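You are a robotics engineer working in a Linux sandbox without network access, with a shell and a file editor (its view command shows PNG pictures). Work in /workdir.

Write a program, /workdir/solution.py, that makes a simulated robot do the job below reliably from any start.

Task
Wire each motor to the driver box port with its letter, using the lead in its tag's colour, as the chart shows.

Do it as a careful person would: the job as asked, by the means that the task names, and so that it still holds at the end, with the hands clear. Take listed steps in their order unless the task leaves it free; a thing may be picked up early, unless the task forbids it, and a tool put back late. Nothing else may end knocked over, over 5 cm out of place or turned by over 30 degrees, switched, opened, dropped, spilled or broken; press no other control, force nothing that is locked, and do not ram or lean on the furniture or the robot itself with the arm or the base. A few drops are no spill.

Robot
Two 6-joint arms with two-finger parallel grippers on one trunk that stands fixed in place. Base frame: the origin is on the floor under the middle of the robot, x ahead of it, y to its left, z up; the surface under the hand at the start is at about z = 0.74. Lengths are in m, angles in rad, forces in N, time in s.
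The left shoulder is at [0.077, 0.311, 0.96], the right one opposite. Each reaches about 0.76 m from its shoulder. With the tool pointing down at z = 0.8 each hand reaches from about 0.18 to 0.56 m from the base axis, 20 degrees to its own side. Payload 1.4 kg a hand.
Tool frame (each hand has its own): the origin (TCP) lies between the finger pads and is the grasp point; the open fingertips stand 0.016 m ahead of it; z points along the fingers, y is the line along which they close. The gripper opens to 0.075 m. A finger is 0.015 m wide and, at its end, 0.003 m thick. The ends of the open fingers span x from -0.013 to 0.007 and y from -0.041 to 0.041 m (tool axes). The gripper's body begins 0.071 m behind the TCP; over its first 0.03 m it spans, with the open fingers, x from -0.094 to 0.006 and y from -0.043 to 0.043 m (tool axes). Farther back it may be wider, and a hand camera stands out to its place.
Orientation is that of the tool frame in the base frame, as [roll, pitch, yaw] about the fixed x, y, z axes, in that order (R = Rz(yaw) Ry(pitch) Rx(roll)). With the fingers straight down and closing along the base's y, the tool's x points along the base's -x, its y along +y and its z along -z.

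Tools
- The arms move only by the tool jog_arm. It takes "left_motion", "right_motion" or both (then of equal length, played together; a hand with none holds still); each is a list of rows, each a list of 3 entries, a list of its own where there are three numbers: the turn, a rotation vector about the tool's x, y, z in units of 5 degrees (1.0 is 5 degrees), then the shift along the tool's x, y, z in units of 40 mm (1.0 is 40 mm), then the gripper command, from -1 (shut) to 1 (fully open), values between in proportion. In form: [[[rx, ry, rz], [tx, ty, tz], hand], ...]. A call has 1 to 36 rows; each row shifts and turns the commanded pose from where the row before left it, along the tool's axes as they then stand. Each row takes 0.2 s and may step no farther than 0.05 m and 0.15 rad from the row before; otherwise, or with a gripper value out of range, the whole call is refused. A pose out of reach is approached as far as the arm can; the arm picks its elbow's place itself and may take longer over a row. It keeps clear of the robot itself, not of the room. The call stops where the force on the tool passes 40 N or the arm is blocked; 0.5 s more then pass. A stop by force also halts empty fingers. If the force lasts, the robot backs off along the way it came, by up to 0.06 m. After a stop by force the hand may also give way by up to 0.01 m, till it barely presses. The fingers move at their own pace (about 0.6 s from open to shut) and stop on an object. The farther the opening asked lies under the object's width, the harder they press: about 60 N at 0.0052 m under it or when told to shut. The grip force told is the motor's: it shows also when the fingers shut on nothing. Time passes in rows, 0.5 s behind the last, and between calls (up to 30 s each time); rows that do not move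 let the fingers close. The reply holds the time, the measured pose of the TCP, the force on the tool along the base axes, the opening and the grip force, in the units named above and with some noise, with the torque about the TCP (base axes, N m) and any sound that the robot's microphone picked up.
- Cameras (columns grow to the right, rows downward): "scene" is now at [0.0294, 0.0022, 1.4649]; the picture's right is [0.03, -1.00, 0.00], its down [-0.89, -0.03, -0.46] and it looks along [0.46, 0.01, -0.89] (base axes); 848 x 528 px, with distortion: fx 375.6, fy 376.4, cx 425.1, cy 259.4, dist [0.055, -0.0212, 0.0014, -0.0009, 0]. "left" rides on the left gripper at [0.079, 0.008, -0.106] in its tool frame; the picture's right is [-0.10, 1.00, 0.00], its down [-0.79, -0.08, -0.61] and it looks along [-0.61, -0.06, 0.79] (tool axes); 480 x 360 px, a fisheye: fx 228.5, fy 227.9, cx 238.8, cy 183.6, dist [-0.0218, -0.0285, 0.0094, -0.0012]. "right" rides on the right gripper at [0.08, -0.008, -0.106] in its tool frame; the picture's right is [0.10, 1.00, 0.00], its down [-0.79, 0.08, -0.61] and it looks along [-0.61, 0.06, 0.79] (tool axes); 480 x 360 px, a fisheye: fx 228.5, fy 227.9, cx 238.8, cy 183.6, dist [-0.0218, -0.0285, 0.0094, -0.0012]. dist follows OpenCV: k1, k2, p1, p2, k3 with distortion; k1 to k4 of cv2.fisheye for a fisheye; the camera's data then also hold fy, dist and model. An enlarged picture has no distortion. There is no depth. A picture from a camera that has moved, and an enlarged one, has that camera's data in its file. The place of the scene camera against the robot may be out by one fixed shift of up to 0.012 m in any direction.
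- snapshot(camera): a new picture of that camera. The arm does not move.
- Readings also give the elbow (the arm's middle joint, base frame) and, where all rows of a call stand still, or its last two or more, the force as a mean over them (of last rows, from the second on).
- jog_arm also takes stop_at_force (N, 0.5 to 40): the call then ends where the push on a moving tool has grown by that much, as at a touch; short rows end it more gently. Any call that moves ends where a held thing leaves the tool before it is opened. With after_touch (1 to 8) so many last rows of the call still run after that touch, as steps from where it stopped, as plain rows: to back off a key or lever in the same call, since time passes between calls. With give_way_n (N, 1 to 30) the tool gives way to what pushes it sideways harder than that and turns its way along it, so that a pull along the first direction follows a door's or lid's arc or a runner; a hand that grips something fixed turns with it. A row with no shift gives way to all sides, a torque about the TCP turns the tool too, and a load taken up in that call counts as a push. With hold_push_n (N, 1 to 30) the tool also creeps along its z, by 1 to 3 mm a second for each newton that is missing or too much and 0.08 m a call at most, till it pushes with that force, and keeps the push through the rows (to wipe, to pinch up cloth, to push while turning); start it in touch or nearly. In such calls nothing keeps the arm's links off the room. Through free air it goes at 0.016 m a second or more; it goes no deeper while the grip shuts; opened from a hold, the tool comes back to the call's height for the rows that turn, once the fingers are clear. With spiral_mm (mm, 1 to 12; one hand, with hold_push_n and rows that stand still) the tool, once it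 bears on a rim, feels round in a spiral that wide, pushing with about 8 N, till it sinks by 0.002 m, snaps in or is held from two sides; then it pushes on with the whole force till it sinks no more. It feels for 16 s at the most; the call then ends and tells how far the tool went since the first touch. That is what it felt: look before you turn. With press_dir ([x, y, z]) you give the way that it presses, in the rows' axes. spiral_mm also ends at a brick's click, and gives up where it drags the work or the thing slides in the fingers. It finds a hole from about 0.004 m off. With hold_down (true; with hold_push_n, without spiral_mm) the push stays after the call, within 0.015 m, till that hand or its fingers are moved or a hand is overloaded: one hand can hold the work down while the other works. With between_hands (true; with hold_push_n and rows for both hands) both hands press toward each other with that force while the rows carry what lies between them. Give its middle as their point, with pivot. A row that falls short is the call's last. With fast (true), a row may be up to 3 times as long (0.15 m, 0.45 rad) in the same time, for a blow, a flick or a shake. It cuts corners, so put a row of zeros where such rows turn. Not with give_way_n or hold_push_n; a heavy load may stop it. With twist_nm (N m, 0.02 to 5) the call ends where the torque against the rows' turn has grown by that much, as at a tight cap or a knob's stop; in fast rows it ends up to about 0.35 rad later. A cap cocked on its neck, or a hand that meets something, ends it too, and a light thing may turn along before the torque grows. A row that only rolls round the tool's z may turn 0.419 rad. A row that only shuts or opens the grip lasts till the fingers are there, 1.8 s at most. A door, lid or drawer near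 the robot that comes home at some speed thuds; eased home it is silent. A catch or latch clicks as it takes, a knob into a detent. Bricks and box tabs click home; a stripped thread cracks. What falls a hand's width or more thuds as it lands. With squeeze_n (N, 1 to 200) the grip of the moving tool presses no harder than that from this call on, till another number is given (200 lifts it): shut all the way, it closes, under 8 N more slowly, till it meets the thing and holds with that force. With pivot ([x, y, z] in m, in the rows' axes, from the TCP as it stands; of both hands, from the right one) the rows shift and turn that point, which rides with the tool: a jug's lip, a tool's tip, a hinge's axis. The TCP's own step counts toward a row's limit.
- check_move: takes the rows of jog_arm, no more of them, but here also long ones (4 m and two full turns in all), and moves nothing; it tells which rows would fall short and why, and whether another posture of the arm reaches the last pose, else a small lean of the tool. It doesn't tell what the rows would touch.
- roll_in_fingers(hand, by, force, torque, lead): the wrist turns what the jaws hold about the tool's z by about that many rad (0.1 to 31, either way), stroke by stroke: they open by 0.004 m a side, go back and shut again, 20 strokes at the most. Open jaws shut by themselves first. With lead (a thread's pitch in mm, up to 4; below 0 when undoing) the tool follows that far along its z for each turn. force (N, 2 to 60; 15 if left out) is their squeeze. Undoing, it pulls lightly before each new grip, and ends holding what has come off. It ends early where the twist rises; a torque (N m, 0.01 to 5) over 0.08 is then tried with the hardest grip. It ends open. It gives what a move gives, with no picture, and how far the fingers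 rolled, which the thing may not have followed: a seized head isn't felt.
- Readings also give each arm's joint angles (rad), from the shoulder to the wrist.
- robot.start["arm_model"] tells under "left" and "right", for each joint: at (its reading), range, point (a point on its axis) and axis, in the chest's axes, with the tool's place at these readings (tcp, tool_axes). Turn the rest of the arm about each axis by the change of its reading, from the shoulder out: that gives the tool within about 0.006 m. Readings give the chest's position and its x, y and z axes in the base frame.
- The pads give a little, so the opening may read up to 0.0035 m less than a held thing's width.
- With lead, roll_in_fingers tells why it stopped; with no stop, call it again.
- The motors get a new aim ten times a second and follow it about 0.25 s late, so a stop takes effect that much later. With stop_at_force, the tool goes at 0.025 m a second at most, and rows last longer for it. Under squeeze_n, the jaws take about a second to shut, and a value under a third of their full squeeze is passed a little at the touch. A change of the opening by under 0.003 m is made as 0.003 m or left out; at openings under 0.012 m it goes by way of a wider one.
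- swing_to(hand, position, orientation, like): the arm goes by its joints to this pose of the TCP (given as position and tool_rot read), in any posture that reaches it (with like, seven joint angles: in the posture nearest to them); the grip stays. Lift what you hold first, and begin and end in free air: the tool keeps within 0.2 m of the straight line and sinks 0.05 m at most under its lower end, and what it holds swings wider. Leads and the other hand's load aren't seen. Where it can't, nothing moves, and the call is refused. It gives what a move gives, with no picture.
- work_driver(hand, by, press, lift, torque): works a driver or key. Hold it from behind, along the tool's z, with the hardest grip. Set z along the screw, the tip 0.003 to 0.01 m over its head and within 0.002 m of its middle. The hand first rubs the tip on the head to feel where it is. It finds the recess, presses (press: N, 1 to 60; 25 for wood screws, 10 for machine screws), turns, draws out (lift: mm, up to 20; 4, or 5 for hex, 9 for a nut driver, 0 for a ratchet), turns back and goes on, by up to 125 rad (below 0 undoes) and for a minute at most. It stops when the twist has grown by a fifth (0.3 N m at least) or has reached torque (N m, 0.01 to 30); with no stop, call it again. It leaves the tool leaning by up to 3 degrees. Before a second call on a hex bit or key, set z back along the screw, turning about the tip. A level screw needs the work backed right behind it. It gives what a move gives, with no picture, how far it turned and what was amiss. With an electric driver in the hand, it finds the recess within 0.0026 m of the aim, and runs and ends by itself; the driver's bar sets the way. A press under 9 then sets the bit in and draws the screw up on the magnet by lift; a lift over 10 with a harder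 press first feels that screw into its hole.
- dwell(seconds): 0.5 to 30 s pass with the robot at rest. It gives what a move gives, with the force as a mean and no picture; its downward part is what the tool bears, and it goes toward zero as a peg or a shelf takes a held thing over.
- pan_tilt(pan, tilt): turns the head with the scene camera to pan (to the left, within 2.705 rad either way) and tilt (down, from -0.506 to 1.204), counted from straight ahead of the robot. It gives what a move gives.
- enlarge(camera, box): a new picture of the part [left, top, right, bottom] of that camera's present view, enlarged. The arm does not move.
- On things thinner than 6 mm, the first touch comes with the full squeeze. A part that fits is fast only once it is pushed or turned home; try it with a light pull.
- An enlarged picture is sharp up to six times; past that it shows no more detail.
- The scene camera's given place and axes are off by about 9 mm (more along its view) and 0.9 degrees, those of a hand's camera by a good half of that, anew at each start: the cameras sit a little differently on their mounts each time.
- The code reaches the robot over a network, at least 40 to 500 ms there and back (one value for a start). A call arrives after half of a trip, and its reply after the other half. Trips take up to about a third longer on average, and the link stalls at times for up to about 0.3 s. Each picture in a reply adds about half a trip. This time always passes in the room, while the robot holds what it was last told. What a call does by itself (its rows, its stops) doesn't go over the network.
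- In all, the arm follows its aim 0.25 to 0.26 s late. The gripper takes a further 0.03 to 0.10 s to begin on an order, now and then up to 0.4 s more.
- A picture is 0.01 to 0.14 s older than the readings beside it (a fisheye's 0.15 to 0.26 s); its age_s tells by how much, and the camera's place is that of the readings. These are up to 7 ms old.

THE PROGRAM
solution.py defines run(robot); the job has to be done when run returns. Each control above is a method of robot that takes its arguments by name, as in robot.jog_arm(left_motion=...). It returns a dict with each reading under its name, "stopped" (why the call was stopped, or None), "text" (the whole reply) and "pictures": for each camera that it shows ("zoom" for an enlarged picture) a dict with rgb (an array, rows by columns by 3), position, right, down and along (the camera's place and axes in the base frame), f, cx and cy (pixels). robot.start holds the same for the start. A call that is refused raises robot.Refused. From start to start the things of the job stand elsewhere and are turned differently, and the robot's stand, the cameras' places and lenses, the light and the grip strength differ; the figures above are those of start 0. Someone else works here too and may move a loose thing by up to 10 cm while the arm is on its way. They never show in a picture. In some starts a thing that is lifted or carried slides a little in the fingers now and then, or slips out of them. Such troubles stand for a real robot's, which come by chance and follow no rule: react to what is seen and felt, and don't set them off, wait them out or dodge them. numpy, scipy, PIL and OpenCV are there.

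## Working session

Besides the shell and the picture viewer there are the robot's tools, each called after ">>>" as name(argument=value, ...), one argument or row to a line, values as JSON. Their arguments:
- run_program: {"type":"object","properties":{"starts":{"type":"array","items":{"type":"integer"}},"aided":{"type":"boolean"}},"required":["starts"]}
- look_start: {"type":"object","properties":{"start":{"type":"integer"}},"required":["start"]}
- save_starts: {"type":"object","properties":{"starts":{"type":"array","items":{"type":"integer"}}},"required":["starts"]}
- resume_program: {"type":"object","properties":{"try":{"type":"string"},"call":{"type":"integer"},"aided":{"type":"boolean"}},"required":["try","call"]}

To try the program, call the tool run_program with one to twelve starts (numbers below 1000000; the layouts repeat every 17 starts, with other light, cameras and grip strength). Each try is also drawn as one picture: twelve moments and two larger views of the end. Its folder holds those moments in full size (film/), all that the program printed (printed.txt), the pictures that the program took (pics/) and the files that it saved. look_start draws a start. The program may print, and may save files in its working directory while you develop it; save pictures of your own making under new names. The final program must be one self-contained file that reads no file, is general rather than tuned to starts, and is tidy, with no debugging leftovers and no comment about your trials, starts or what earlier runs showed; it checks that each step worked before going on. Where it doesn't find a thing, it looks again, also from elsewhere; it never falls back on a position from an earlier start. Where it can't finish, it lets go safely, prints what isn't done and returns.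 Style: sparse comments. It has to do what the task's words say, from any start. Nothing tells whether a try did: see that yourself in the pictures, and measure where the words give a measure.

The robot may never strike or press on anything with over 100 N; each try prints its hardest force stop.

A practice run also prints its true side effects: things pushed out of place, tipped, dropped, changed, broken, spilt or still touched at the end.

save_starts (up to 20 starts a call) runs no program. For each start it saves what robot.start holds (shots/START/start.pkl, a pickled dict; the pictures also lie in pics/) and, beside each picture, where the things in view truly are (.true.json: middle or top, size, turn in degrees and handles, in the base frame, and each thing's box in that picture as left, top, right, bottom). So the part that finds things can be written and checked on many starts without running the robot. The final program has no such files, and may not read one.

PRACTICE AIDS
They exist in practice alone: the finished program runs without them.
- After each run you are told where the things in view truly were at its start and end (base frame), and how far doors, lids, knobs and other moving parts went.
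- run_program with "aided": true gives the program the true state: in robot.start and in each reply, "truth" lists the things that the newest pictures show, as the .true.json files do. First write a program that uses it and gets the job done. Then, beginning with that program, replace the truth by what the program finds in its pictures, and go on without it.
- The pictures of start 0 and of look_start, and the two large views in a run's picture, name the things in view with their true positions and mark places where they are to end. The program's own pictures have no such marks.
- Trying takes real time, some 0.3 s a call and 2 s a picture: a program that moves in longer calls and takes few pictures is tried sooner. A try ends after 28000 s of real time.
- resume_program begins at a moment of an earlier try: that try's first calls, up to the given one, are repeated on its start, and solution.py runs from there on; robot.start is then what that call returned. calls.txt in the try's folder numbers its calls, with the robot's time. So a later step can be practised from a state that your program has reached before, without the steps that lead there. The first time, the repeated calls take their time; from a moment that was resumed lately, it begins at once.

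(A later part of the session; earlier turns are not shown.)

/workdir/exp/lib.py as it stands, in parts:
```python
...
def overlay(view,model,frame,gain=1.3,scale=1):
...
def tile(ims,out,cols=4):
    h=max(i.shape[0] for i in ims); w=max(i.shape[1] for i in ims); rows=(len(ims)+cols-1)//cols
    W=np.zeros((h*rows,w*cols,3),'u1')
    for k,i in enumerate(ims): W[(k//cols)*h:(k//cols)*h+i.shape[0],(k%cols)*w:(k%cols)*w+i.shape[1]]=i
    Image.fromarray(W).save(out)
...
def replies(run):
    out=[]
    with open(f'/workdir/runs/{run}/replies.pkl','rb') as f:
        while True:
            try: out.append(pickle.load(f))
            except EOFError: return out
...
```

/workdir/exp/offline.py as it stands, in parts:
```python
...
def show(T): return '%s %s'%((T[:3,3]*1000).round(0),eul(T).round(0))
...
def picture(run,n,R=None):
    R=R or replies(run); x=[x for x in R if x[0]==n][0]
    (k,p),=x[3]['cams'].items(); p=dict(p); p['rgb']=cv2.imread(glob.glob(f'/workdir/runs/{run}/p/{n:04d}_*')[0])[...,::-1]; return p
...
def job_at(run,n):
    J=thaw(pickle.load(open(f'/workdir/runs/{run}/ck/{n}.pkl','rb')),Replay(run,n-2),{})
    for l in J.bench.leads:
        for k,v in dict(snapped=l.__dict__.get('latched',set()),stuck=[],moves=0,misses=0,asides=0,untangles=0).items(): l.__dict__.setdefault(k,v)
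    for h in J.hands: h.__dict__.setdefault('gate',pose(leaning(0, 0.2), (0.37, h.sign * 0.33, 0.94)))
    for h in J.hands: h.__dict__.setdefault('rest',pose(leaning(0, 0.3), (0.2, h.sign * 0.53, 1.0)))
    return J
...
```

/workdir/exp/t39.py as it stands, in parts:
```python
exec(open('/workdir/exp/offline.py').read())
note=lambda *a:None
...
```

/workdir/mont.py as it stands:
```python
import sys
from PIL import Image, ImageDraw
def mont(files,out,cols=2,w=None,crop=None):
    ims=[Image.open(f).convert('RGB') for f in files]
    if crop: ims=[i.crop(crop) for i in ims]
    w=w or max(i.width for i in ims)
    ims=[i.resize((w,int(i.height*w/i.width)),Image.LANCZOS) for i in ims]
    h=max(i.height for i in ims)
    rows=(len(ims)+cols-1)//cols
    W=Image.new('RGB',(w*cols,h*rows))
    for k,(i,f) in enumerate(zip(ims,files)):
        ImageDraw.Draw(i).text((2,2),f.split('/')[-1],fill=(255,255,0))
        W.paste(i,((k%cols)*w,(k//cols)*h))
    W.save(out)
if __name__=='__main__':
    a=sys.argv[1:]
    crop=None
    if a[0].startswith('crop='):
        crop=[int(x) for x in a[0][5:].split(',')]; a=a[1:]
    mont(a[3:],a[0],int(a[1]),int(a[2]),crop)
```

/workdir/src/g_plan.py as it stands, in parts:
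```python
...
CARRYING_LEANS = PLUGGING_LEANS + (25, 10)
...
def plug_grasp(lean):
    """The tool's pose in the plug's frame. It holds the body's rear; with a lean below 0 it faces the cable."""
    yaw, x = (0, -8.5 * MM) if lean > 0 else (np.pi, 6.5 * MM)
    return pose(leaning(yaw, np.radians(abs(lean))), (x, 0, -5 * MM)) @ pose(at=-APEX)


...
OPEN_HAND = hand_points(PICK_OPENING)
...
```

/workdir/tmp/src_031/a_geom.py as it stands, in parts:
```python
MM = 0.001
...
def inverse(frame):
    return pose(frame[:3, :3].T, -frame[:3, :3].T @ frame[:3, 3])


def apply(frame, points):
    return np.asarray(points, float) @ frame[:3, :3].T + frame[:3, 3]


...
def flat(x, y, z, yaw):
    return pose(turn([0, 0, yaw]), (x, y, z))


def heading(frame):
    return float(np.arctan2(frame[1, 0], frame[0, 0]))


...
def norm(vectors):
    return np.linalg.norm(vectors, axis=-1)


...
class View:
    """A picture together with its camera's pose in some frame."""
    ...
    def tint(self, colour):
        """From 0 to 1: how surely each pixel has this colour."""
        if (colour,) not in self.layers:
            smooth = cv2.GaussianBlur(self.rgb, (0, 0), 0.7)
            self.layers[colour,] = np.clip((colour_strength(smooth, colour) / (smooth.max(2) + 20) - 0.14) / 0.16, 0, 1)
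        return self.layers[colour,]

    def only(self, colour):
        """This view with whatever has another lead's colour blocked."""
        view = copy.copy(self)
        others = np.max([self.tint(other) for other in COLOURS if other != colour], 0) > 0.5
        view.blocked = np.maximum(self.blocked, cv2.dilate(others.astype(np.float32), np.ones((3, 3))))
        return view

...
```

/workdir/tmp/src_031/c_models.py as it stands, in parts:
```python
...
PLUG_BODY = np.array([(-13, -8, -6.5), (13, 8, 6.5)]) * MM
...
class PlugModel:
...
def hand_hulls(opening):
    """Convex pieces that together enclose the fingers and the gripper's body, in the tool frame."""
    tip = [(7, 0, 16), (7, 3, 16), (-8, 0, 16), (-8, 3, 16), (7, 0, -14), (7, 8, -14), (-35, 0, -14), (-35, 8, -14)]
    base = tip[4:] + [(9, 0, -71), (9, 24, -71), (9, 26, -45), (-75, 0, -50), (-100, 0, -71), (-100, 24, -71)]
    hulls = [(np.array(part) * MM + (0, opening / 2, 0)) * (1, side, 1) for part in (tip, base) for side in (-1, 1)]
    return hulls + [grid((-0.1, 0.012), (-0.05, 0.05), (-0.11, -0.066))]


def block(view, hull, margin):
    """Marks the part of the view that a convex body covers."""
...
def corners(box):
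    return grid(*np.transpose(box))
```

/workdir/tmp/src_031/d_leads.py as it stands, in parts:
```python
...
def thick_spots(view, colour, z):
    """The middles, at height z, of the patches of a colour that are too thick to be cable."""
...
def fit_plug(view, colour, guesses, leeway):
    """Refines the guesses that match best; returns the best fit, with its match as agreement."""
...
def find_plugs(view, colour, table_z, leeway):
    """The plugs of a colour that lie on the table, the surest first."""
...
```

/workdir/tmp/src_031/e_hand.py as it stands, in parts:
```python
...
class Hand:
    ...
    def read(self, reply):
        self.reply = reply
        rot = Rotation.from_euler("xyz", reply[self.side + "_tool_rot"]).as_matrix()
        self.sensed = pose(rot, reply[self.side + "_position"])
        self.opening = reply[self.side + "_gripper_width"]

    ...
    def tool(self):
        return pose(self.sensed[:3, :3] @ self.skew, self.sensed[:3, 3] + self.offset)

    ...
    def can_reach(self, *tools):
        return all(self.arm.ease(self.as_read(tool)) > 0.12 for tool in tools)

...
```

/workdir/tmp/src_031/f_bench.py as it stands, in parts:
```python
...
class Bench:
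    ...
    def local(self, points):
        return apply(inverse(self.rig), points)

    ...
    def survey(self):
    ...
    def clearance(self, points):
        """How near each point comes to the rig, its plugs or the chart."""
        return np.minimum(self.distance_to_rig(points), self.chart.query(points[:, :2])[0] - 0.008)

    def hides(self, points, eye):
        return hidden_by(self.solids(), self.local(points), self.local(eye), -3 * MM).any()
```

>>> run_program(
  starts=[204,206,208,210,213,214,217,218,219,220,227,231],
)

```text
start 204: the program ran to its end; ended at 501 s after 437 calls; force stops 0; side effects: none; picture: runs/031_start204/film.png
truly, at the start (base frame, m): red lead middle [0.499, -0.289, 0.743]; red plug middle [0.603, -0.268, 0.746], turned -101.0 degrees; red plug middle [0.591, -0.327, 0.746], turned -101.0 degrees; yellow lead middle [0.294, 0.44, 0.743]; yellow plug middle [0.398, 0.441, 0.746], turned -106.0 degrees; yellow plug middle [0.381, 0.383, 0.746], turned -106.0 degrees; green lead middle [0.346, -0.424, 0.743]; green plug middle [0.449, -0.434, 0.746], turned -79.0 degrees; green plug middle [0.437, -0.376, 0.746], turned -79.0 degrees; blue lead middle [0.473, 0.343, 0.743]; blue plug middle [0.576, 0.326, 0.746], turned -116.0 degrees
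truly, at the end (base frame, m): red lead middle [0.362, 0.115, 0.759]; red plug middle [0.447, 0.219, 0.776], turned -89.0 degrees; red plug middle [0.447, 0.019, 0.776], turned -91.0 degrees; yellow lead middle [0.273, 0.523, 0.693]; yellow plug middle [0.381, 0.449, 0.748], turned -37.0 degrees; yellow plug middle [0.261, 0.533, 0.542], turned 150.0 degrees; green lead middle [0.35, -0.099, 0.759]; green plug middle [0.447, -0.142, 0.776], turned -90.0 degrees; green plug middle [0.447, -0.057, 0.776], turned -90.0 degrees; blue lead middle [0.362, -0.119, 0.758]; blue plug middle [0.447, -0.22, 0.776], turned -90.0 degrees; blue plug middle [0.447, -0.019, 0.776], turned -90.0 degrees
Trying again: the yellow cable is not where it was seen
Trying again: the yellow cable is not where it was seen
Trying again: the yellow cable is not where it was seen
Trying again: the yellow cable is not where it was seen
Trying again: the yellow cable is not where it was seen
Trying again: the yellow cable is not where it was seen
Trying again: the yellow cable is not where it was seen
Trying again: the yellow cable is not where it was seen
Trying again: the yellow cable is not where it was seen
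Trying again: the yellow cable is not where it was seen
Trying again: the yellow cable is not where it was seen
Trying again: the yellow cable is not where it was seen
Trying again: the yellow cable is not where it was seen
Trying again: the yellow cable is not where it was seen
Trying again: the yellow cable is not where it was seen
Not done: motor Y is not wired to port Y with the yellow lead.

start 206: the program ran to its end; ended at 588 s after 439 calls; force stops 0; side effects: none; picture: runs/031_start206/film.png
truly, at the start (base frame, m): red lead middle [0.566, -0.311, 0.743]; red plug middle [0.669, -0.287, 0.746], turned -127.0 degrees; red plug middle [0.632, -0.335, 0.746], turned -127.0 degrees; yellow lead middle [0.421, 0.391, 0.743]; yellow plug middle [0.522, 0.414, 0.746], turned -94.0 degrees; yellow plug middle [0.518, 0.354, 0.746], turned -94.0 degrees; green lead middle [0.365, -0.513, 0.743]; green plug middle [0.463, -0.478, 0.746], turned -53.0 degrees; green plug middle [0.427, -0.43, 0.746], turned -53.0 degrees; blue lead middle [0.398, 0.274, 0.743]; blue plug middle [0.497, 0.245, 0.746], turned -89.0 degrees; blue plug middle [0.497, 0.305, 0.746], turned -89.0 degrees
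truly, at the end (base frame, m): red lead middle [0.367, 0.055, 0.759]; red plug middle [0.447, 0.17, 0.776], turned -90.0 degrees; red plug middle [0.446, -0.031, 0.776], turned -88.0 degrees; yellow lead middle [0.35, 0.049, 0.759]; yellow plug middle [0.447, 0.092, 0.776], turned -90.0 degrees; yellow plug middle [0.447, 0.007, 0.776], turned -90.0 degrees; green lead middle [0.35, -0.149, 0.759]; green plug middle [0.447, -0.192, 0.776], turned -90.0 degrees; green plug middle [0.447, -0.107, 0.776], turned -90.0 degrees; blue lead middle [0.362, -0.17, 0.759]; blue plug middle [0.447, -0.27, 0.776], turned -90.0 degrees; blue plug middle [0.447, -0.069, 0.776], turned -90.0 degrees

start 208: the program ran to its end; ended at 448 s after 399 calls; force stops 0; side effects: none; picture: runs/031_start208/film.png
truly, at the start (base frame, m): red lead middle [0.578, -0.357, 0.743]; red plug middle [0.673, -0.317, 0.746], turned -84.0 degrees; red plug middle [0.68, -0.377, 0.746], turned -84.0 degrees; yellow lead middle [0.272, 0.385, 0.743]; yellow plug middle [0.372, 0.414, 0.746], turned -91.0 degrees; yellow plug middle [0.371, 0.354, 0.746], turned -91.0 degrees; green lead middle [0.404, -0.54, 0.743]; green plug middle [0.507, -0.535, 0.746], turned -70.0 degrees; green plug middle [0.487, -0.478, 0.746], turned -70.0 degrees; blue lead middle [0.43, 0.307, 0.743]; blue plug middle [0.512, 0.249, 0.746], turned -114.0 degrees; blue plug middle [0.536, 0.304, 0.746], turned -114.0 degrees
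truly, at the end (base frame, m): red lead middle [0.362, 0.069, 0.759]; red plug middle [0.447, 0.17, 0.776], turned -90.0 degrees; red plug middle [0.447, -0.031, 0.776], turned -90.0 degrees; yellow lead middle [0.35, 0.049, 0.759]; yellow plug middle [0.447, 0.092, 0.776], turned -90.0 degrees; yellow plug middle [0.447, 0.007, 0.776], turned -90.0 degrees; green lead middle [0.35, -0.15, 0.759]; green plug middle [0.447, -0.192, 0.776], turned -90.0 degrees; green plug middle [0.447, -0.107, 0.776], turned -90.0 degrees; blue lead middle [0.362, -0.172, 0.759]; blue plug middle [0.447, -0.27, 0.776], turned -90.0 degrees; blue plug middle [0.447, -0.069, 0.776], turned -90.0 degrees

start 210: the program ran to its end; ended at 604 s after 549 calls; force stops 0; side effects: none; picture: runs/031_start210/film.png
truly, at the start (base frame, m): red lead middle [0.512, -0.297, 0.744]; red plug middle [0.609, -0.266, 0.746], turned -89.0 degrees; red plug middle [0.613, -0.318, 0.746], turned -85.0 degrees; yellow lead middle [0.446, 0.399, 0.743]; yellow plug middle [0.526, 0.465, 0.746], turned -68.0 degrees; yellow plug middle [0.549, 0.409, 0.746], turned -68.0 degrees; green lead middle [0.484, -0.358, 0.744]; green plug middle [0.556, -0.432, 0.746], turned -119.0 degrees; green plug middle [0.586, -0.379, 0.747], turned -118.0 degrees; blue lead middle [0.558, 0.284, 0.743]; blue plug middle [0.664, 0.265, 0.746], turned -75.0 degrees; blue plug middle [0.649, 0.322, 0.746], turned -75.0 degrees
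truly, at the end (base frame, m): red lead middle [0.417, 0.102, 0.759]; red plug middle [0.497, 0.219, 0.776], turned -89.0 degrees; red plug middle [0.497, 0.019, 0.776], turned -90.0 degrees; yellow lead middle [0.4, 0.1, 0.759]; yellow plug middle [0.497, 0.142, 0.776], turned -90.0 degrees; yellow plug middle [0.497, 0.057, 0.776], turned -90.0 degrees; green lead middle [0.4, -0.102, 0.758]; green plug middle [0.497, -0.142, 0.776], turned -90.0 degrees; green plug middle [0.497, -0.058, 0.776], turned -88.0 degrees; blue lead middle [0.411, -0.114, 0.763]; blue plug middle [0.497, -0.22, 0.776], turned -90.0 degrees; blue plug middle [0.497, -0.019, 0.776], turned -89.0 degrees

start 213: the program ran to its end; ended at 441 s after 420 calls; force stops 0; side effects: none; picture: runs/031_start213/film.png
truly, at the start (base frame, m): red lead middle [0.594, -0.165, 0.743]; red plug middle [0.686, -0.107, 0.746], turned -100.0 degrees; red plug middle [0.676, -0.166, 0.746], turned -100.0 degrees; yellow lead middle [0.316, 0.508, 0.742]; yellow plug middle [0.419, 0.515, 0.746], turned -104.0 degrees; yellow plug middle [0.405, 0.456, 0.746], turned -104.0 degrees; green lead middle [0.397, -0.348, 0.743]; green plug middle [0.5, -0.341, 0.746], turned -70.0 degrees; green plug middle [0.479, -0.285, 0.746], turned -70.0 degrees; blue lead middle [0.411, 0.404, 0.743]; blue plug middle [0.514, 0.403, 0.746], turned -74.0 degrees; blue plug middle [0.497, 0.461, 0.746], turned -74.0 degrees
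truly, at the end (base frame, m): red lead middle [0.416, 0.207, 0.759]; red plug middle [0.497, 0.32, 0.776], turned -90.0 degrees; red plug middle [0.497, 0.119, 0.776], turned -91.0 degrees; yellow lead middle [0.4, 0.2, 0.759]; yellow plug middle [0.497, 0.242, 0.776], turned -90.0 degrees; yellow plug middle [0.497, 0.157, 0.776], turned -90.0 degrees; green lead middle [0.4, 0.0, 0.759]; green plug middle [0.497, -0.042, 0.776], turned -90.0 degrees; green plug middle [0.497, 0.043, 0.776], turned -90.0 degrees; blue lead middle [0.412, -0.02, 0.759]; blue plug middle [0.497, -0.12, 0.776], turned -90.0 degrees; blue plug middle [0.497, 0.081, 0.776], turned -90.0 degrees

start 214: the program ran to its end; ended at 675 s after 544 calls; force stops 0; side effects: none; picture: runs/031_start214/film.png
truly, at the start (base frame, m): red lead middle [0.567, -0.348, 0.743]; red plug middle [0.663, -0.306, 0.746], turned -119.0 degrees; red plug middle [0.633, -0.358, 0.746], turned -119.0 degrees; yellow lead middle [0.41, 0.277, 0.743]; yellow plug middle [0.493, 0.341, 0.746], turned -70.0 degrees; yellow plug middle [0.514, 0.284, 0.746], turned -70.0 degrees; green lead middle [0.464, -0.456, 0.743]; green plug middle [0.522, -0.541, 0.746], turned -129.0 degrees; green plug middle [0.56, -0.494, 0.746], turned -129.0 degrees; blue lead middle [0.511, 0.161, 0.744]; blue plug middle [0.563, 0.072, 0.746], turned -88.0 degrees; blue plug middle [0.561, 0.132, 0.746], turned -88.0 degrees
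truly, at the end (base frame, m): red lead middle [0.368, 0.005, 0.758]; red plug middle [0.447, 0.12, 0.776], turned -90.0 degrees; red plug middle [0.447, -0.081, 0.776], turned -91.0 degrees; yellow lead middle [0.35, 0.0, 0.759]; yellow plug middle [0.447, 0.042, 0.776], turned -90.0 degrees; yellow plug middle [0.447, -0.043, 0.776], turned -90.0 degrees; green lead middle [0.35, -0.201, 0.759]; green plug middle [0.447, -0.242, 0.776], turned -90.0 degrees; green plug middle [0.447, -0.157, 0.776], turned -90.0 degrees; blue lead middle [0.376, -0.199, 0.76]; blue plug middle [0.446, -0.32, 0.776], turned -90.0 degrees; blue plug middle [0.447, -0.119, 0.776], turned -90.0 degrees

start 217: the program ran to its end; ended at 488 s after 445 calls; force stops 0; side effects: none; picture: runs/031_start217/film.png
truly, at the start (base frame, m): red lead middle [0.447, -0.259, 0.744]; red plug middle [0.554, -0.269, 0.746], turned -120.0 degrees; red plug middle [0.523, -0.321, 0.746], turned -120.0 degrees; yellow lead middle [0.373, 0.372, 0.743]; yellow plug middle [0.476, 0.377, 0.746], turned -104.0 degrees; yellow plug middle [0.461, 0.319, 0.746], turned -104.0 degrees; green lead middle [0.425, -0.487, 0.743]; green plug middle [0.526, -0.465, 0.746], turned -61.0 degrees; green plug middle [0.497, -0.413, 0.746], turned -61.0 degrees; blue lead middle [0.591, 0.332, 0.743]; blue plug middle [0.683, 0.283, 0.746], turned -101.0 degrees; blue plug middle [0.695, 0.342, 0.746], turned -101.0 degrees
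truly, at the end (base frame, m): red lead middle [0.363, 0.112, 0.76]; red plug middle [0.447, 0.22, 0.776], turned -90.0 degrees; red plug middle [0.447, 0.019, 0.776], turned -90.0 degrees; yellow lead middle [0.35, 0.099, 0.759]; yellow plug middle [0.447, 0.142, 0.776], turned -91.0 degrees; yellow plug middle [0.447, 0.057, 0.776], turned -90.0 degrees; green lead middle [0.35, -0.1, 0.759]; green plug middle [0.447, -0.142, 0.776], turned -90.0 degrees; green plug middle [0.447, -0.057, 0.776], turned -90.0 degrees; blue lead middle [0.362, -0.119, 0.759]; blue plug middle [0.447, -0.22, 0.776], turned -90.0 degrees; blue plug middle [0.447, -0.019, 0.776], turned -90.0 degrees

start 218: the program ran to its end; ended at 630 s after 525 calls; force stops 0; side effects: none; picture: runs/031_start218/film.png
truly, at the start (base frame, m): red lead middle [0.467, -0.358, 0.743]; red plug middle [0.544, -0.335, 0.746], turned -62.0 degrees; red plug middle [0.572, -0.388, 0.746], turned -62.0 degrees; yellow lead middle [0.449, 0.45, 0.743]; yellow plug middle [0.552, 0.44, 0.746], turned -113.0 degrees; yellow plug middle [0.529, 0.384, 0.746], turned -113.0 degrees; green lead middle [0.318, -0.424, 0.743]; green plug middle [0.421, -0.431, 0.746], turned -77.0 degrees; green plug middle [0.407, -0.372, 0.747], turned -77.0 degrees; blue lead middle [0.585, 0.286, 0.743]; blue plug middle [0.687, 0.269, 0.746], turned -83.0 degrees; blue plug middle [0.679, 0.329, 0.746], turned -83.0 degrees
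truly, at the end (base frame, m): red lead middle [0.366, 0.131, 0.759]; red plug middle [0.447, 0.22, 0.776], turned -90.0 degrees; red plug middle [0.447, 0.019, 0.776], turned -91.0 degrees; yellow lead middle [0.35, 0.1, 0.759]; yellow plug middle [0.447, 0.142, 0.776], turned -90.0 degrees; yellow plug middle [0.447, 0.057, 0.776], turned -90.0 degrees; green lead middle [0.278, -0.531, 0.743]; green plug middle [0.38, -0.508, 0.746], turned -54.0 degrees; green plug middle [0.338, -0.442, 0.746], turned -52.0 degrees; blue lead middle [0.361, -0.122, 0.759]; blue plug middle [0.447, -0.22, 0.776], turned -90.0 degrees; blue plug middle [0.445, -0.02, 0.776], turned -86.0 degrees
Trying again: the green plug is not where it was seen
Trying again: the green plug is not where it was seen
Trying again: the green plug is not where it was seen
Trying again: the green plug is not where it was seen
Trying again: the green plug is not where it was seen
Trying again: the green plug is not where it was seen
Trying again: the green plug is not where it was seen
Trying again: the green plug is not where it was seen
Trying again: the green plug is not where it was seen
Trying again: the green plug is not where it was seen
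Trying again: the green plug is not where it was seen
Trying again: the green plug is not where it was seen
Trying again: the green plug is not where it was seen
Trying again: the green plug is not where it was seen
Not done: motor Z is not wired to port Z with the green lead.

start 219: the program ran to its end; ended at 584 s after 457 calls; force stops 0; side effects: none; picture: runs/031_start219/film.png
truly, at the start (base frame, m): red lead middle [0.537, -0.317, 0.744]; red plug middle [0.613, -0.248, 0.746], turned -64.0 degrees; red plug middle [0.639, -0.302, 0.746], turned -64.0 degrees; yellow lead middle [0.436, 0.363, 0.743]; yellow plug middle [0.54, 0.366, 0.746], turned -105.0 degrees; yellow plug middle [0.524, 0.308, 0.746], turned -105.0 degrees; green lead middle [0.485, -0.355, 0.743]; green plug middle [0.586, -0.373, 0.746], turned -83.0 degrees; green plug middle [0.579, -0.313, 0.746], turned -83.0 degrees; blue lead middle [0.566, 0.351, 0.745]; blue plug middle [0.667, 0.321, 0.746], turned -84.0 degrees; blue plug middle [0.66, 0.381, 0.746], turned -84.0 degrees
truly, at the end (base frame, m): red lead middle [0.412, 0.117, 0.759]; red plug middle [0.497, 0.219, 0.776], turned -89.0 degrees; red plug middle [0.497, 0.019, 0.776], turned -90.0 degrees; yellow lead middle [0.4, 0.099, 0.758]; yellow plug middle [0.497, 0.142, 0.776], turned -90.0 degrees; yellow plug middle [0.497, 0.057, 0.776], turned -90.0 degrees; green lead middle [0.4, -0.1, 0.759]; green plug middle [0.497, -0.142, 0.776], turned -90.0 degrees; green plug middle [0.496, -0.057, 0.776], turned -89.0 degrees; blue lead middle [0.412, -0.116, 0.758]; blue plug middle [0.497, -0.22, 0.776], turned -90.0 degrees; blue plug middle [0.497, -0.019, 0.776], turned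 -90.0 degrees

start 220: the program ran to its end; ended at 740 s after 608 calls; force stops 0; side effects: none; picture: runs/031_start220/film.png
truly, at the start (base frame, m): red lead middle [0.499, -0.329, 0.744]; red plug middle [0.607, -0.307, 0.746], turned -116.0 degrees; red plug middle [0.58, -0.361, 0.746], turned -116.0 degrees; yellow lead middle [0.362, 0.322, 0.744]; yellow plug middle [0.464, 0.32, 0.746], turned -108.0 degrees; yellow plug middle [0.448, 0.263, 0.747], turned -110.0 degrees; green lead middle [0.485, -0.4, 0.743]; green plug middle [0.559, -0.472, 0.746], turned -118.0 degrees; green plug middle [0.586, -0.419, 0.746], turned -118.0 degrees; blue lead middle [0.431, 0.287, 0.743]; blue plug middle [0.516, 0.229, 0.746], turned -107.0 degrees; blue plug middle [0.535, 0.286, 0.746], turned -108.0 degrees
truly, at the end (base frame, m): red lead middle [0.377, 0.041, 0.764]; red plug middle [0.447, 0.17, 0.776], turned -90.0 degrees; red plug middle [0.447, -0.031, 0.776], turned -90.0 degrees; yellow lead middle [0.35, 0.048, 0.759]; yellow plug middle [0.447, 0.092, 0.776], turned -90.0 degrees; yellow plug middle [0.447, 0.007, 0.776], turned -90.0 degrees; green lead middle [0.35, -0.149, 0.759]; green plug middle [0.447, -0.192, 0.776], turned -90.0 degrees; green plug middle [0.447, -0.107, 0.776], turned -90.0 degrees; blue lead middle [0.374, -0.146, 0.759]; blue plug middle [0.447, -0.27, 0.776], turned -91.0 degrees; blue plug middle [0.447, -0.069, 0.776], turned -91.0 degrees

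start 227: the program ran to its end; ended at 735 s after 646 calls; force stops 0; side effects: none; picture: runs/031_start227/film.png
truly, at the start (base frame, m): red lead middle [0.512, -0.297, 0.744]; red plug middle [0.609, -0.266, 0.746], turned -89.0 degrees; red plug middle [0.613, -0.318, 0.746], turned -85.0 degrees; yellow lead middle [0.446, 0.399, 0.743]; yellow plug middle [0.526, 0.465, 0.746], turned -68.0 degrees; yellow plug middle [0.549, 0.409, 0.746], turned -68.0 degrees; green lead middle [0.484, -0.358, 0.744]; green plug middle [0.556, -0.432, 0.746], turned -119.0 degrees; green plug middle [0.586, -0.379, 0.747], turned -118.0 degrees; blue lead middle [0.558, 0.284, 0.743]; blue plug middle [0.664, 0.265, 0.746], turned -75.0 degrees; blue plug middle [0.649, 0.322, 0.746], turned -75.0 degrees
truly, at the end (base frame, m): red lead middle [0.418, 0.105, 0.757]; red plug middle [0.497, 0.22, 0.776], turned -90.0 degrees; red plug middle [0.496, 0.02, 0.776], turned -94.0 degrees; yellow lead middle [0.4, 0.104, 0.758]; yellow plug middle [0.497, 0.142, 0.776], turned -90.0 degrees; yellow plug middle [0.496, 0.058, 0.775], turned -93.0 degrees; green lead middle [0.402, -0.09, 0.757]; green plug middle [0.497, -0.142, 0.776], turned -90.0 degrees; green plug middle [0.497, -0.057, 0.776], turned -90.0 degrees; blue lead middle [0.388, 0.077, 0.753]; blue plug middle [0.413, -0.067, 0.754], turned -164.0 degrees; blue plug middle [0.482, 0.16, 0.749], turned -67.0 degrees
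Trying again: the fingers missed the blue cable
Not done: motor E is not wired to port E with the blue lead.

start 231: the program ran to its end; ended at 648 s after 558 calls; force stops 0; side effects: none; picture: runs/031_start231/film.png
truly, at the start (base frame, m): red lead middle [0.567, -0.348, 0.743]; red plug middle [0.663, -0.306, 0.746], turned -119.0 degrees; red plug middle [0.633, -0.358, 0.746], turned -119.0 degrees; yellow lead middle [0.41, 0.277, 0.743]; yellow plug middle [0.493, 0.341, 0.746], turned -70.0 degrees; yellow plug middle [0.514, 0.284, 0.746], turned -70.0 degrees; green lead middle [0.464, -0.456, 0.743]; green plug middle [0.522, -0.541, 0.746], turned -129.0 degrees; green plug middle [0.56, -0.494, 0.746], turned -129.0 degrees; blue lead middle [0.511, 0.161, 0.744]; blue plug middle [0.563, 0.072, 0.746], turned -88.0 degrees; blue plug middle [0.561, 0.132, 0.746], turned -88.0 degrees
truly, at the end (base frame, m): red lead middle [0.366, 0.008, 0.758]; red plug middle [0.447, 0.12, 0.776], turned -90.0 degrees; red plug middle [0.446, -0.079, 0.776], turned -97.0 degrees; yellow lead middle [0.35, 0.002, 0.759]; yellow plug middle [0.447, 0.042, 0.776], turned -90.0 degrees; yellow plug middle [0.446, -0.043, 0.776], turned -91.0 degrees; green lead middle [0.35, -0.2, 0.758]; green plug middle [0.447, -0.242, 0.776], turned -90.0 degrees; green plug middle [0.447, -0.157, 0.776], turned -90.0 degrees; blue lead middle [0.375, -0.2, 0.762]; blue plug middle [0.447, -0.32, 0.776], turned -90.0 degrees; blue plug middle [0.447, -0.119, 0.776], turned -90.0 degrees
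```

```bash
cd /workdir; N=11 python3 exp/brief.py 031_start204 90 | cut -c1-150; N=7 python3 exp/brief.py 031_start218 0 100| cut -c1-150;  N=5 python3 exp/brief.py 031_start218 340| cut -c1-150; N=22 python3 exp/brief.py 031_start227 130 | cut -c1-190
```

```text
031_start204  t(0,0) 11N:-1S/-2
#116 135s CARRY blue l None (89,272,-26°)>(-80,87,-45°)
#133 157s CARRY blue l None (59,304,22°)>(-80,150,25°)
#150 179s CARRY blue l None (-82,99,7°)>(-80,-79,-45°)
#167 201s CARRY blue l -0.019 (-73,148,26°)>(-58,-19,0°) t(0,0) 11N:0S/-4
#202 237s CARRY blue r -0.22 (-56,-84,-8°)>(-58,-220,0°) t(0,0) 11N:-1S/-2
#236 271s TOW yellow l  (-219,463,-175°)>(-204,550,154°)
#251 290s TOW yellow l  (-218,537,-167°)>(-193,580,176°) !!254 the yellow cable is not where it was seen 
#257 298s TOW yellow l  (-225,534,-145°)>(-200,577,-162°) !!260 the yellow cable is not where it was seen 
#263 306s TOW yellow l  (-225,534,-147°)>(-200,577,-163°) !!266 the yellow cable is not where it was seen 
#269 314s TOW yellow l  (-225,534,-146°)>(-200,577,-162°) !!272 the yellow cable is not where it was seen  ...(14 more)
031_start218 
#17 20s TOW green r  (-201,-452,121°)>(-192,-560,153°)
#42 42s CARRY red r None (85,-335,27°)>(-80,79,45°)
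#59 66s CARRY red r 0.019 (-132,-148,-36°)>(-58,19,0°) t(0,0) 11N:-2/-6 15N:2S/-1
#95 109s CARRY red l 0.22 (-46,80,22°)>(-58,220,0°) 
031_start218  t(0,0) 11N:-1S/-2
#374 436s CARRY yellow l 0.1420 (-91,262,61°)>(-58,142,0°) t(1,0) 11N:-2S/-3
#413 478s CARRY green r -0.057 (-115,-422,44°)>(-58,-57,0°) !!416 the green plug is not where it was seen 
#419 486s CARRY green r -0.057 (-115,-422,44°)>(-58,-57,0°) !!422 the green plug is not where it was seen 
#425 494s TOW green r  (-220,-547,98°)>(-181,-579,116°) ...(14 more)
031_start227  t(1,0) 11N:-2S/-4
#141 157s CARRY red l 0.22 (-50,88,15°)>(-58,220,0°) t(0,0) 11N:-1S/-1
#177 191s TOW blue l  (-8,309,-153°)>(-178,309,-150°)
#191 211s TOW blue l  (-181,263,147°)>(-190,274,142°)
#205 231s TOW blue l  (-191,273,140°)>(-200,284,137°)
#219 252s TOW yellow l  (-114,358,145°)>(-159,435,116°)
#234 273s TOW blue l  (-206,324,-140°)>(-197,373,-157°)
#250 291s CARRY blue l None (-66,255,-10°)>(-80,86,-45°)
#267 312s CARRY blue l None (-34,334,38°)>(-105,196,0°)
#284 332s CARRY blue l None (-87,110,-7°)>(-80,-18,-25°)
#310 359s CARRY yellow l 0.057 (-5,385,-5°)>(-58,57,0°) t(0,-1) 11N:-6/-18 t(0,0) 11N:1S/-1
#360 409s CARRY yellow l 0.1420 (-112,259,63°)>(-58,142,0°) t(0,0) 11N:-2S/-3
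#399 447s CARRY green r -0.057 (-108,-326,59°)>(-58,-57,0°) t(0,0) 11N:0S/-2
#437 484s CARRY green r -0.142 (-113,-242,-63°)>(-58,-142,0°) t(0,0) 11N:-2S/-3
#475 520s CARRY blue l None (-89,206,40°)>(-65,98,0°)
#495 543s CARRY blue r None (-76,-1,-38°)>(-80,-99,-25°)
#524 572s TOW blue l  (-147,98,-144°)>(-172,56,-122°)
#538 593s TOW blue l  (-172,42,126°)>(-126,59,108°)
#551 613s TOW blue l  (-133,62,97°)>(-179,45,110°) seated?red 0.814654
#565 636s TOW blue l  (-150,97,-133°)>(-200,97,-124°) [574:heard: pop]
#579 656s CARRY red l 0.22 (-54,225,34°)>(-58,220,0°) t(0,0) 11N:-5/-5 15N:0S/-1
#615 694s TOW blue l  (-148,67,123°)>(-194,50,133°) ...(2 more)
```

```bash
cd /workdir && python3 exp/t14.py 031_start204:{116,133,236} 031_start218:17 031_start227:{177,191,219,234,250,267,284,310} >/dev/null 2>&1; python3 mont.py tmp/b.png 3 330 runs/031_start218/p/{0416,0422}* runs/031_start204/p/0254*
```

```text
(no output)
```

View /workdir/tmp/a.png

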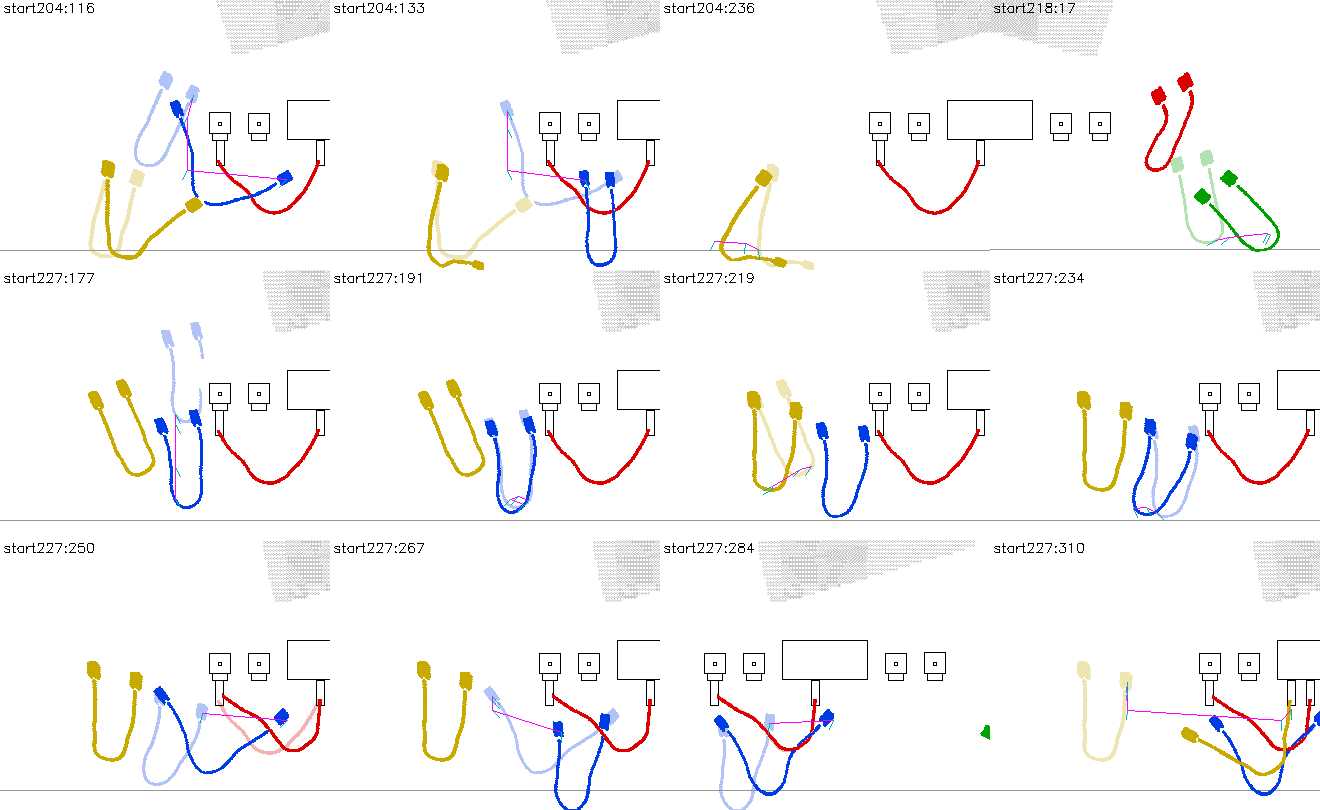

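View /workdir/tmp/b.png

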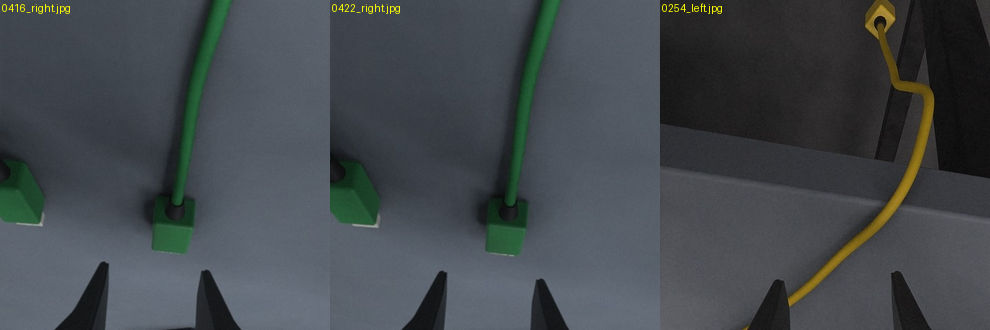

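```bash
cd /workdir && cat > exp/t40.py <<'E'
exec(open('/workdir/exp/offline.py').read())
run,n,colour='031_start218',416,'green'
R=replies(run); J=job_at(run,413); h=J.hands[1]
x=[x for x in R if x[0]==n][0]; tool=x[4]['right'][1]
p=picture(run,n,R); v=View(p,tool@h.camera)
for hull in hand_hulls(0.032): block(v,apply(tool,hull),0.8*MM)
print('raw',p['rgb'][335,250],p['rgb'][200,100],'bal',v.rgb[335,250],v.rgb[200,100],v.rgb[300,240])
v=v.only(colour); exp=J.bench.rig@flat(-0.115,-0.422,0.0065,np.radians(44))
sp=thick_spots(v,colour,exp[2,3]); print((sp-exp[:3,3])*1000)
for s in sp:
    f=fit_plug(v,colour,[flat(*s,heading(exp))],[0.01]*3+[0.08,0.08,0.2]); print(f.share,f.agreement,f.support)
tile([overlay(v,PlugModel(colour),f.frame),np.dstack([v.tint(colour)*255]*3).astype('u1'),np.dstack([v.blocked*255]*3).astype('u1')],'tmp/a.png',3)
E
python3 exp/t40.py; grep -n "def balanced" -A12 src/a_geom.py; N=40 python3 exp/brief.py 031_start218 425 | cut -c1-120 | head -8
```

```text
raw [46 98 62] [60 64 73] bal [ 67.2241 131.9353  75.2857] [87.6836 86.1618 88.6429] [24.8437 40.3883 27.9286]
[[ 55.8476 -32.4949   0.    ]
 [ 26.9108  34.8415   0.    ]]
0.9310344827586207 0.8982456140350877 54
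0.8191489361702128 0.878345498783455 77
60:def balanced(rgb):
61-    """Scales the channels so that the room's greys come out neutral and the table near GREY."""
62-    pixels = rgb[::4, ::4].reshape(-1, 3)
63-    pixels = pixels[pixels.mean(1) > 0.55 * np.percentile(pixels.mean(1), 80)] + 1
64-    cast = np.median(pixels / pixels.mean(1, keepdims=True), 0)
65-    return rgb * (GREY / np.clip(np.median(pixels.mean(1)), 70, 160) / cast).astype(np.float32)
66-
67-
68-class View:
69-    """A picture together with its camera's pose in some frame."""
70-
71-    def __init__(self, picture, camera=None):
72-        self.rgb = balanced(np.asarray(picture["rgb"], np.float32))
031_start218 
#425 494s TOW green r  (-220,-547,98°)>(-181,-579,116°)
#439 515s CARRY green r -0.057 (-120,-435,51°)>(-58,-57,0°) !!442 the green plug is not where it was seen 
#445 523s CARRY green r -0.057 (-118,-437,62°)>(-58,-57,0°) !!448 the green plug is not where it was seen 
#451 532s TOW green r  (-166,-606,-180°)>(-204,-574,162°)
#465 550s CARRY green r -0.057 (-123,-442,37°)>(-58,-57,0°) !!468 the green plug is not where it was seen 
#471 557s CARRY green r -0.057 (-122,-443,38°)>(-58,-57,0°) !!474 the green plug is not where it was seen 
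#477 565s CARRY green r -0.057 (-122,-443,38°)>(-58,-57,0°) !!480 the green plug is not where it was seen 
```

View /workdir/tmp/a.png

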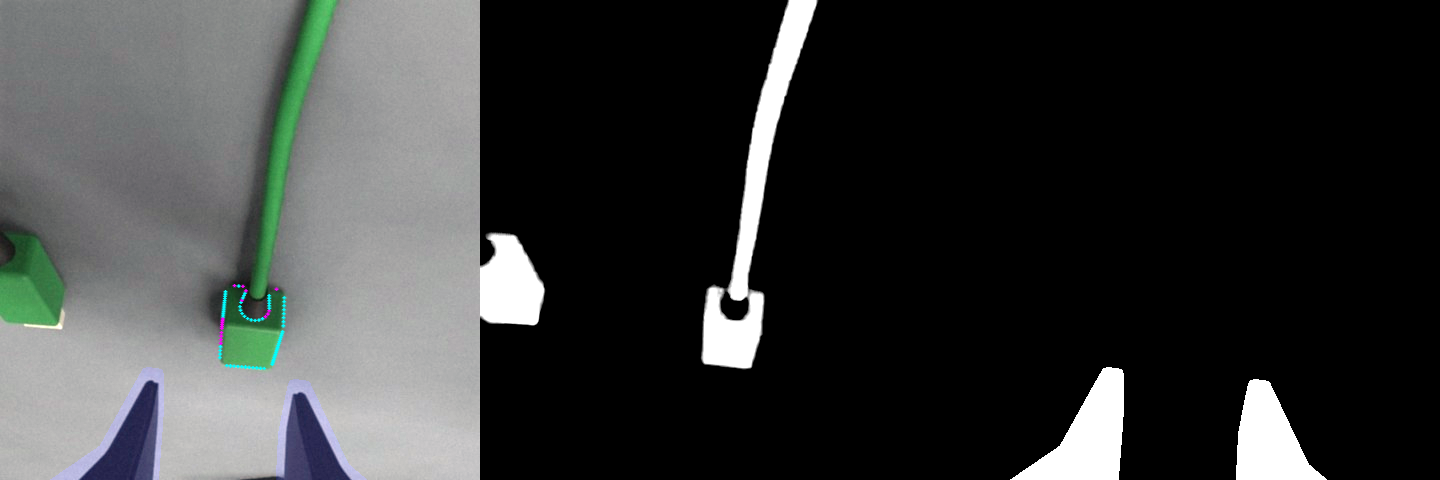

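```bash
cd /workdir && python3 - <<'E'
import re,glob,numpy as np
V=[]
for d in sorted(glob.glob('/workdir/runs/03[01]_start*')):
    for l in open(d+'/log.txt'):
        if '  seen [' in l: V.append([float(x) for x in re.findall(r'-?\d+\.?\d*(?:e-?\d+)?',l.split('seen')[1])])
np.set_printoptions(precision=1,suppress=True); print(len(V)); print(np.percentile(V,[0,1,10,50,90,99,100],axis=0))
E
cat > exp/t41.py <<'E'
exec(open('/workdir/exp/offline.py').read())
note=lambda *a:None
run,n,col=sys.argv[1].split(':'); J=job_at(run,int(n)); J.bench.survey(); P=J.planner; b=J.bench
lead=[l for l in b.leads if l.colour==col][0]; b.find_plugs(lead)
for plug in lead.plugs:
    print(show(inverse(b.rig)@plug))
    for h in J.hands[:1] if plug[1,3]>0 else J.hands[1:]:
        for lean in CARRYING_LEANS:
            tool=plug@plug_grasp(lean); pts=apply(tool,OPEN_HAND); m=b.clearance(pts)-(2*MM+0.07*norm(OPEN_HAND)); i=np.argmin(m)
            print(' ',lean,'hidden',b.hides(apply(plug, corners(PLUG_BODY)), (tool @ h.camera)[:3, 3]),'margin %.1f'%(m[i]*1000),(OPEN_HAND[i]*1000).round(),(b.local(pts[i])*1000).round(),h.can_reach(tool))
E
python3 exp/t41.py 031_start227:191:blue; grep -n "def hand_hulls" -A14 src/c_models.py
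```

```text
348
[[-12.6 -16.8 -22.   -5.6 -11.4  -6.7   0.6   0.8]
 [ -9.  -12.8 -10.4  -5.   -5.7  -4.6   0.8   0.9]
 [ -3.6  -5.8  -5.5  -1.6  -1.7  -1.3   1.    0.9]
 [  1.3  -0.3  -1.    0.   -0.1   0.2   1.    0.9]
 [  4.8   4.5   3.9   2.    2.6   1.6   1.    1. ]
 [ 12.7  12.2   6.5  22.3   6.8   3.    1.    1. ]
 [ 36.1  19.5   6.8  25.8   9.1  18.7   1.    1. ]]
[-19. 268.   6.] [ 0.  0. 17.]
  40 hidden False margin -5.2 [  8. -38. -37.] [-51. 219.  40.] True
  45 hidden False margin -5.1 [  8. -33. -30.] [-49. 224.  32.] True
  35 hidden False margin -5.1 [  8. -33. -30.] [-44. 226.  37.] True
  25 hidden False margin -5.1 [  8. -33. -30.] [-38. 228.  41.] True
  10 hidden False margin -1.0 [  8. -33. -30.] [-27. 231.  45.] True
[-36. 335.   6.] [ 0.  0. 19.]
  40 hidden False margin 44.5 [ 12. -50. -66.] [-81. 266.  60.] True
  45 hidden False margin 44.8 [ 12. -50. -66.] [-86. 265.  55.] True
  35 hidden False margin 44.9 [ 12. -50. -66.] [-76. 268.  64.] True
  25 hidden False margin 47.6 [ 12. -50. -66.] [-65. 272.  72.] True
  10 hidden False margin 55.4 [ 12. -50. -66.] [-46. 278.  80.] True
124:def hand_hulls(opening):
125-    """Convex pieces that together enclose the fingers and the gripper's body, in the tool frame."""
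126-    tip = [(7, 0, 16), (7, 3, 16), (-8, 0, 16), (-8, 3, 16), (7, 0, -14), (7, 8, -14), (-35, 0, -14), (-35, 8, -14)]
127-    base = tip[4:] + [(9, 0, -71), (9, 24, -71), (9, 26, -45), (-75, 0, -50), (-100, 0, -71), (-100, 24, -71)]
128-    hulls = [(np.array(part) * MM + (0, opening / 2, 0)) * (1, side, 1) for part in (tip, base) for side in (-1, 1)]
129-    return hulls + [grid((-0.1, 0.012), (-0.05, 0.05), (-0.11, -0.066))]
130-
131-
132-def block(view, hull, margin):
133-    """Marks the part of the view that a convex body covers."""
134-    pairs = np.array(list(itertools.combinations(hull, 2)))
135-    points = np.concatenate([pairs[:, 0] + share * (pairs[:, 1] - pairs[:, 0]) for share in (0, 0.33, 0.67, 1)])
136-    outline = cv2.convexHull(np.clip(view.project(points), -5000, 5000).astype(np.int32))
137-    cv2.fillConvexPoly(view.blocked, outline, 1.0)
138-    width = 2 * margin * view.focal[0] / norm(np.mean(hull, 0) - view.eye) + 2
```

```bash
cd /workdir && for s in 206 208 210 213 214 217 218 219 220 231; do BAD=1 N=30 python3 exp/brief.py 031_start$s | grep -v "TOW.*)$" | grep -v "not where" | cut -c1-200 | head -7; done; python3 exp/t35.py 031
```

```text
#78 117s CARRY red r 0.019 (-66,-122,-72°)>(-58,19,0°) t(0,0) 11N:-2/-6 15N:1S/-1
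#259 361s CARRY blue r -0.22 (-50,-91,-17°)>(-58,-220,0°) t(0,0) 11N:-3/-4 15N:0S/-1
#439 587s 
#48 60s CARRY red r 0.019 (-62,-204,-50°)>(-58,19,0°) t(0,0) 11N:-3/-5 15N:0S/-3
#173 206s CARRY blue r -0.019 (-73,146,24°)>(-58,-19,0°) t(-1,-1) 11N:-3/-5 15N:1S/-2
#249 287s CARRY yellow l 0.057 (-91,422,7°)>(-58,57,0°) t(0,0) 11N:-3/-6 15N:0S/-2
#399 447s 
#100 114s CARRY red r 0.019 (-78,-207,-57°)>(-58,19,0°) t(-1,-1) 11N:-3/-5 15N:0S/-2
#549 603s 
#343 361s CARRY green r -0.057 (-30,-385,19°)>(-58,-57,0°) t(0,0) 11N:-3/-7 15N:0S/-2
#420 441s 
#91 128s CARRY red r 0.019 (-64,-130,-78°)>(-58,19,0°) t(0,0) 11N:-2/-6 15N:1S/-1
#299 400s CARRY blue r -0.019 (-56,120,74°)>(-58,-19,0°) t(1,-2) 11N:-6/-18 t(0,0) 11N:-2/-5 15N:2S/0
#394 504s CARRY yellow l 0.057 (-102,438,-51°)>(-58,57,0°) t(0,0) 11N:-3/-6 15N:0S/-1
#466 589s CARRY green r -0.057 (10,-392,15°)>(-58,-57,0°) t(0,0) 11N:-1/-3 15N:3S/1
#544 675s 
#48 61s CARRY red r 0.019 (-50,-169,-42°)>(-58,19,0°) t(0,0) 11N:-3/-7 15N:0S/-2
#84 101s CARRY red l 0.22 (-41,94,13°)>(-58,220,0°) t(0,-1) 11N:-3/-4 15N:1S/0
#189 226s CARRY blue l -0.019 (-61,141,23°)>(-58,-19,0°) t(0,0) 11N:-3/-7 15N:0S/-2
#281 327s CARRY yellow l 0.057 (-64,81,-45°)>(-58,57,0°) t(1,-2) t(1,-1) 11N:-3/-6 15N:1S/0
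#445 487s 
#59 66s CARRY red r 0.019 (-132,-148,-36°)>(-58,19,0°) t(0,0) 11N:-2/-6 15N:2S/-1
#297 352s CARRY blue r -0.22 (-60,-96,-19°)>(-58,-220,0°) t(0,0) 11N:-3/-5 15N:0S/0
#525 629s 
#84 111s CARRY red r 0.019 (-76,-211,-57°)>(-58,19,0°) t(1,0) 11N:-4/-7 15N:0S/-2
#120 159s CARRY red l 0.22 (-53,89,14°)>(-58,220,0°) t(0,-1) 11N:-3/-4 15N:0S/0
#256 345s CARRY blue l -0.019 (-59,149,30°)>(-58,-19,0°) t(0,0) 11N:-4/-7 15N:0S/-2
#457 583s 
#63 82s CARRY red r 0.019 (-48,-200,-69°)>(-58,19,0°) t(-1,-3) 11N:-6/-18 t(-1,0) 11N:-2/-4 15N:2S/0
#234 299s CARRY blue l None (-58,214,31°)>(-65,84,25°) seated?red 0.889448 short red 0.22 [-1.5 -5.  -0. ] [ 
#251 326s CARRY blue l None (-83,12,-32°)>(-80,-118,-45°) [273:heard: pop, pop]
#293 387s CARRY red r 0.019 (-24,-38,18°)>(-58,19,0°) t(0,-1) 11N:-2/-6 15N:1S/-1
#397 507s CARRY blue r -0.22 (-78,-92,-42°)>(-58,-220,0°) t(0,0) 11N:-3/-4 15N:1S/0
#434 550s CARRY yellow r 0.057 (-100,-70,-56°)>(-58,57,0°) t(0,0) 11N:-1/-5 15N:2S/0
#530 650s CARRY green r -0.057 (-17,-409,38°)>(-58,-57,0°) t(0,0) 11N:-1/-3 15N:2S/1
#243 298s CARRY blue r None (-84,209,92°)>(-80,82,0°) short red 0.22 [-2.  -0.3 -0. ] [ 
#277 335s CARRY red l 0.22 (-17,220,0°)>(-17,220,0°) t(1,-1) 11N:1/0 15N:1/-1 19N:1/0 23N:1/0/-2/-4
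#378 474s CARRY yellow l 0.1420 (-117,263,67°)>(-58,142,0°) t(0,0) 11N:-3/-7 15N:0S/-2
#558 648s 
88
[[-4.4 -0.2 -1.2 -1.9 -2.3 -0.1  0.9 32.  14.6 -9.9 -1.3 -0.9]
 [-3.8 -0.1 -0.3 -1.4 -1.   0.   0.9 34.  14.7 -8.6 -0.8 -0.5]
 [-1.9 -0.   0.7 -0.2 -0.   0.   1.  36.  14.8 -7.4 -0.1 -0. ]
 [ 0.1  0.1  1.3  1.4  0.7  0.   1.  38.  15.  -6.   0.3  0.5]
 [ 2.6  0.2  1.9  2.1  1.6  0.1  1.  39.  15.1 -5.5  0.9  0.8]]
031_204:294 gr-0.05 h(-1,0,-1|0,0,0) 0.97 o14.6 t(-6,-1,-3)-6 t(-6,0,0)1S 2
031_214:300 br-0.01 h(-1,0,0|-1,-1,0) 1.00 o14.7 t(-6,1,-2)-6 t(-6,0,0)-2/2S 2
031_217:282 yl0.057 h(1,0,0|1,-1,0) 1.00 o14.7 t(-6,1,-2) t(-6,1,-1)-3/1S 2
031_220:64 rr0.019 h(2,0,0|0,-1,0) 1.00 o15.0 t(-6,-1,-3)-6 t(-5,-1,0)-2/2S 2
031_227:311 yl0.057 h(0,0,0|2,1,0) 1.00 o14.9 t(-5,0,-1)-6 t(-6,0,0)1S 2
```

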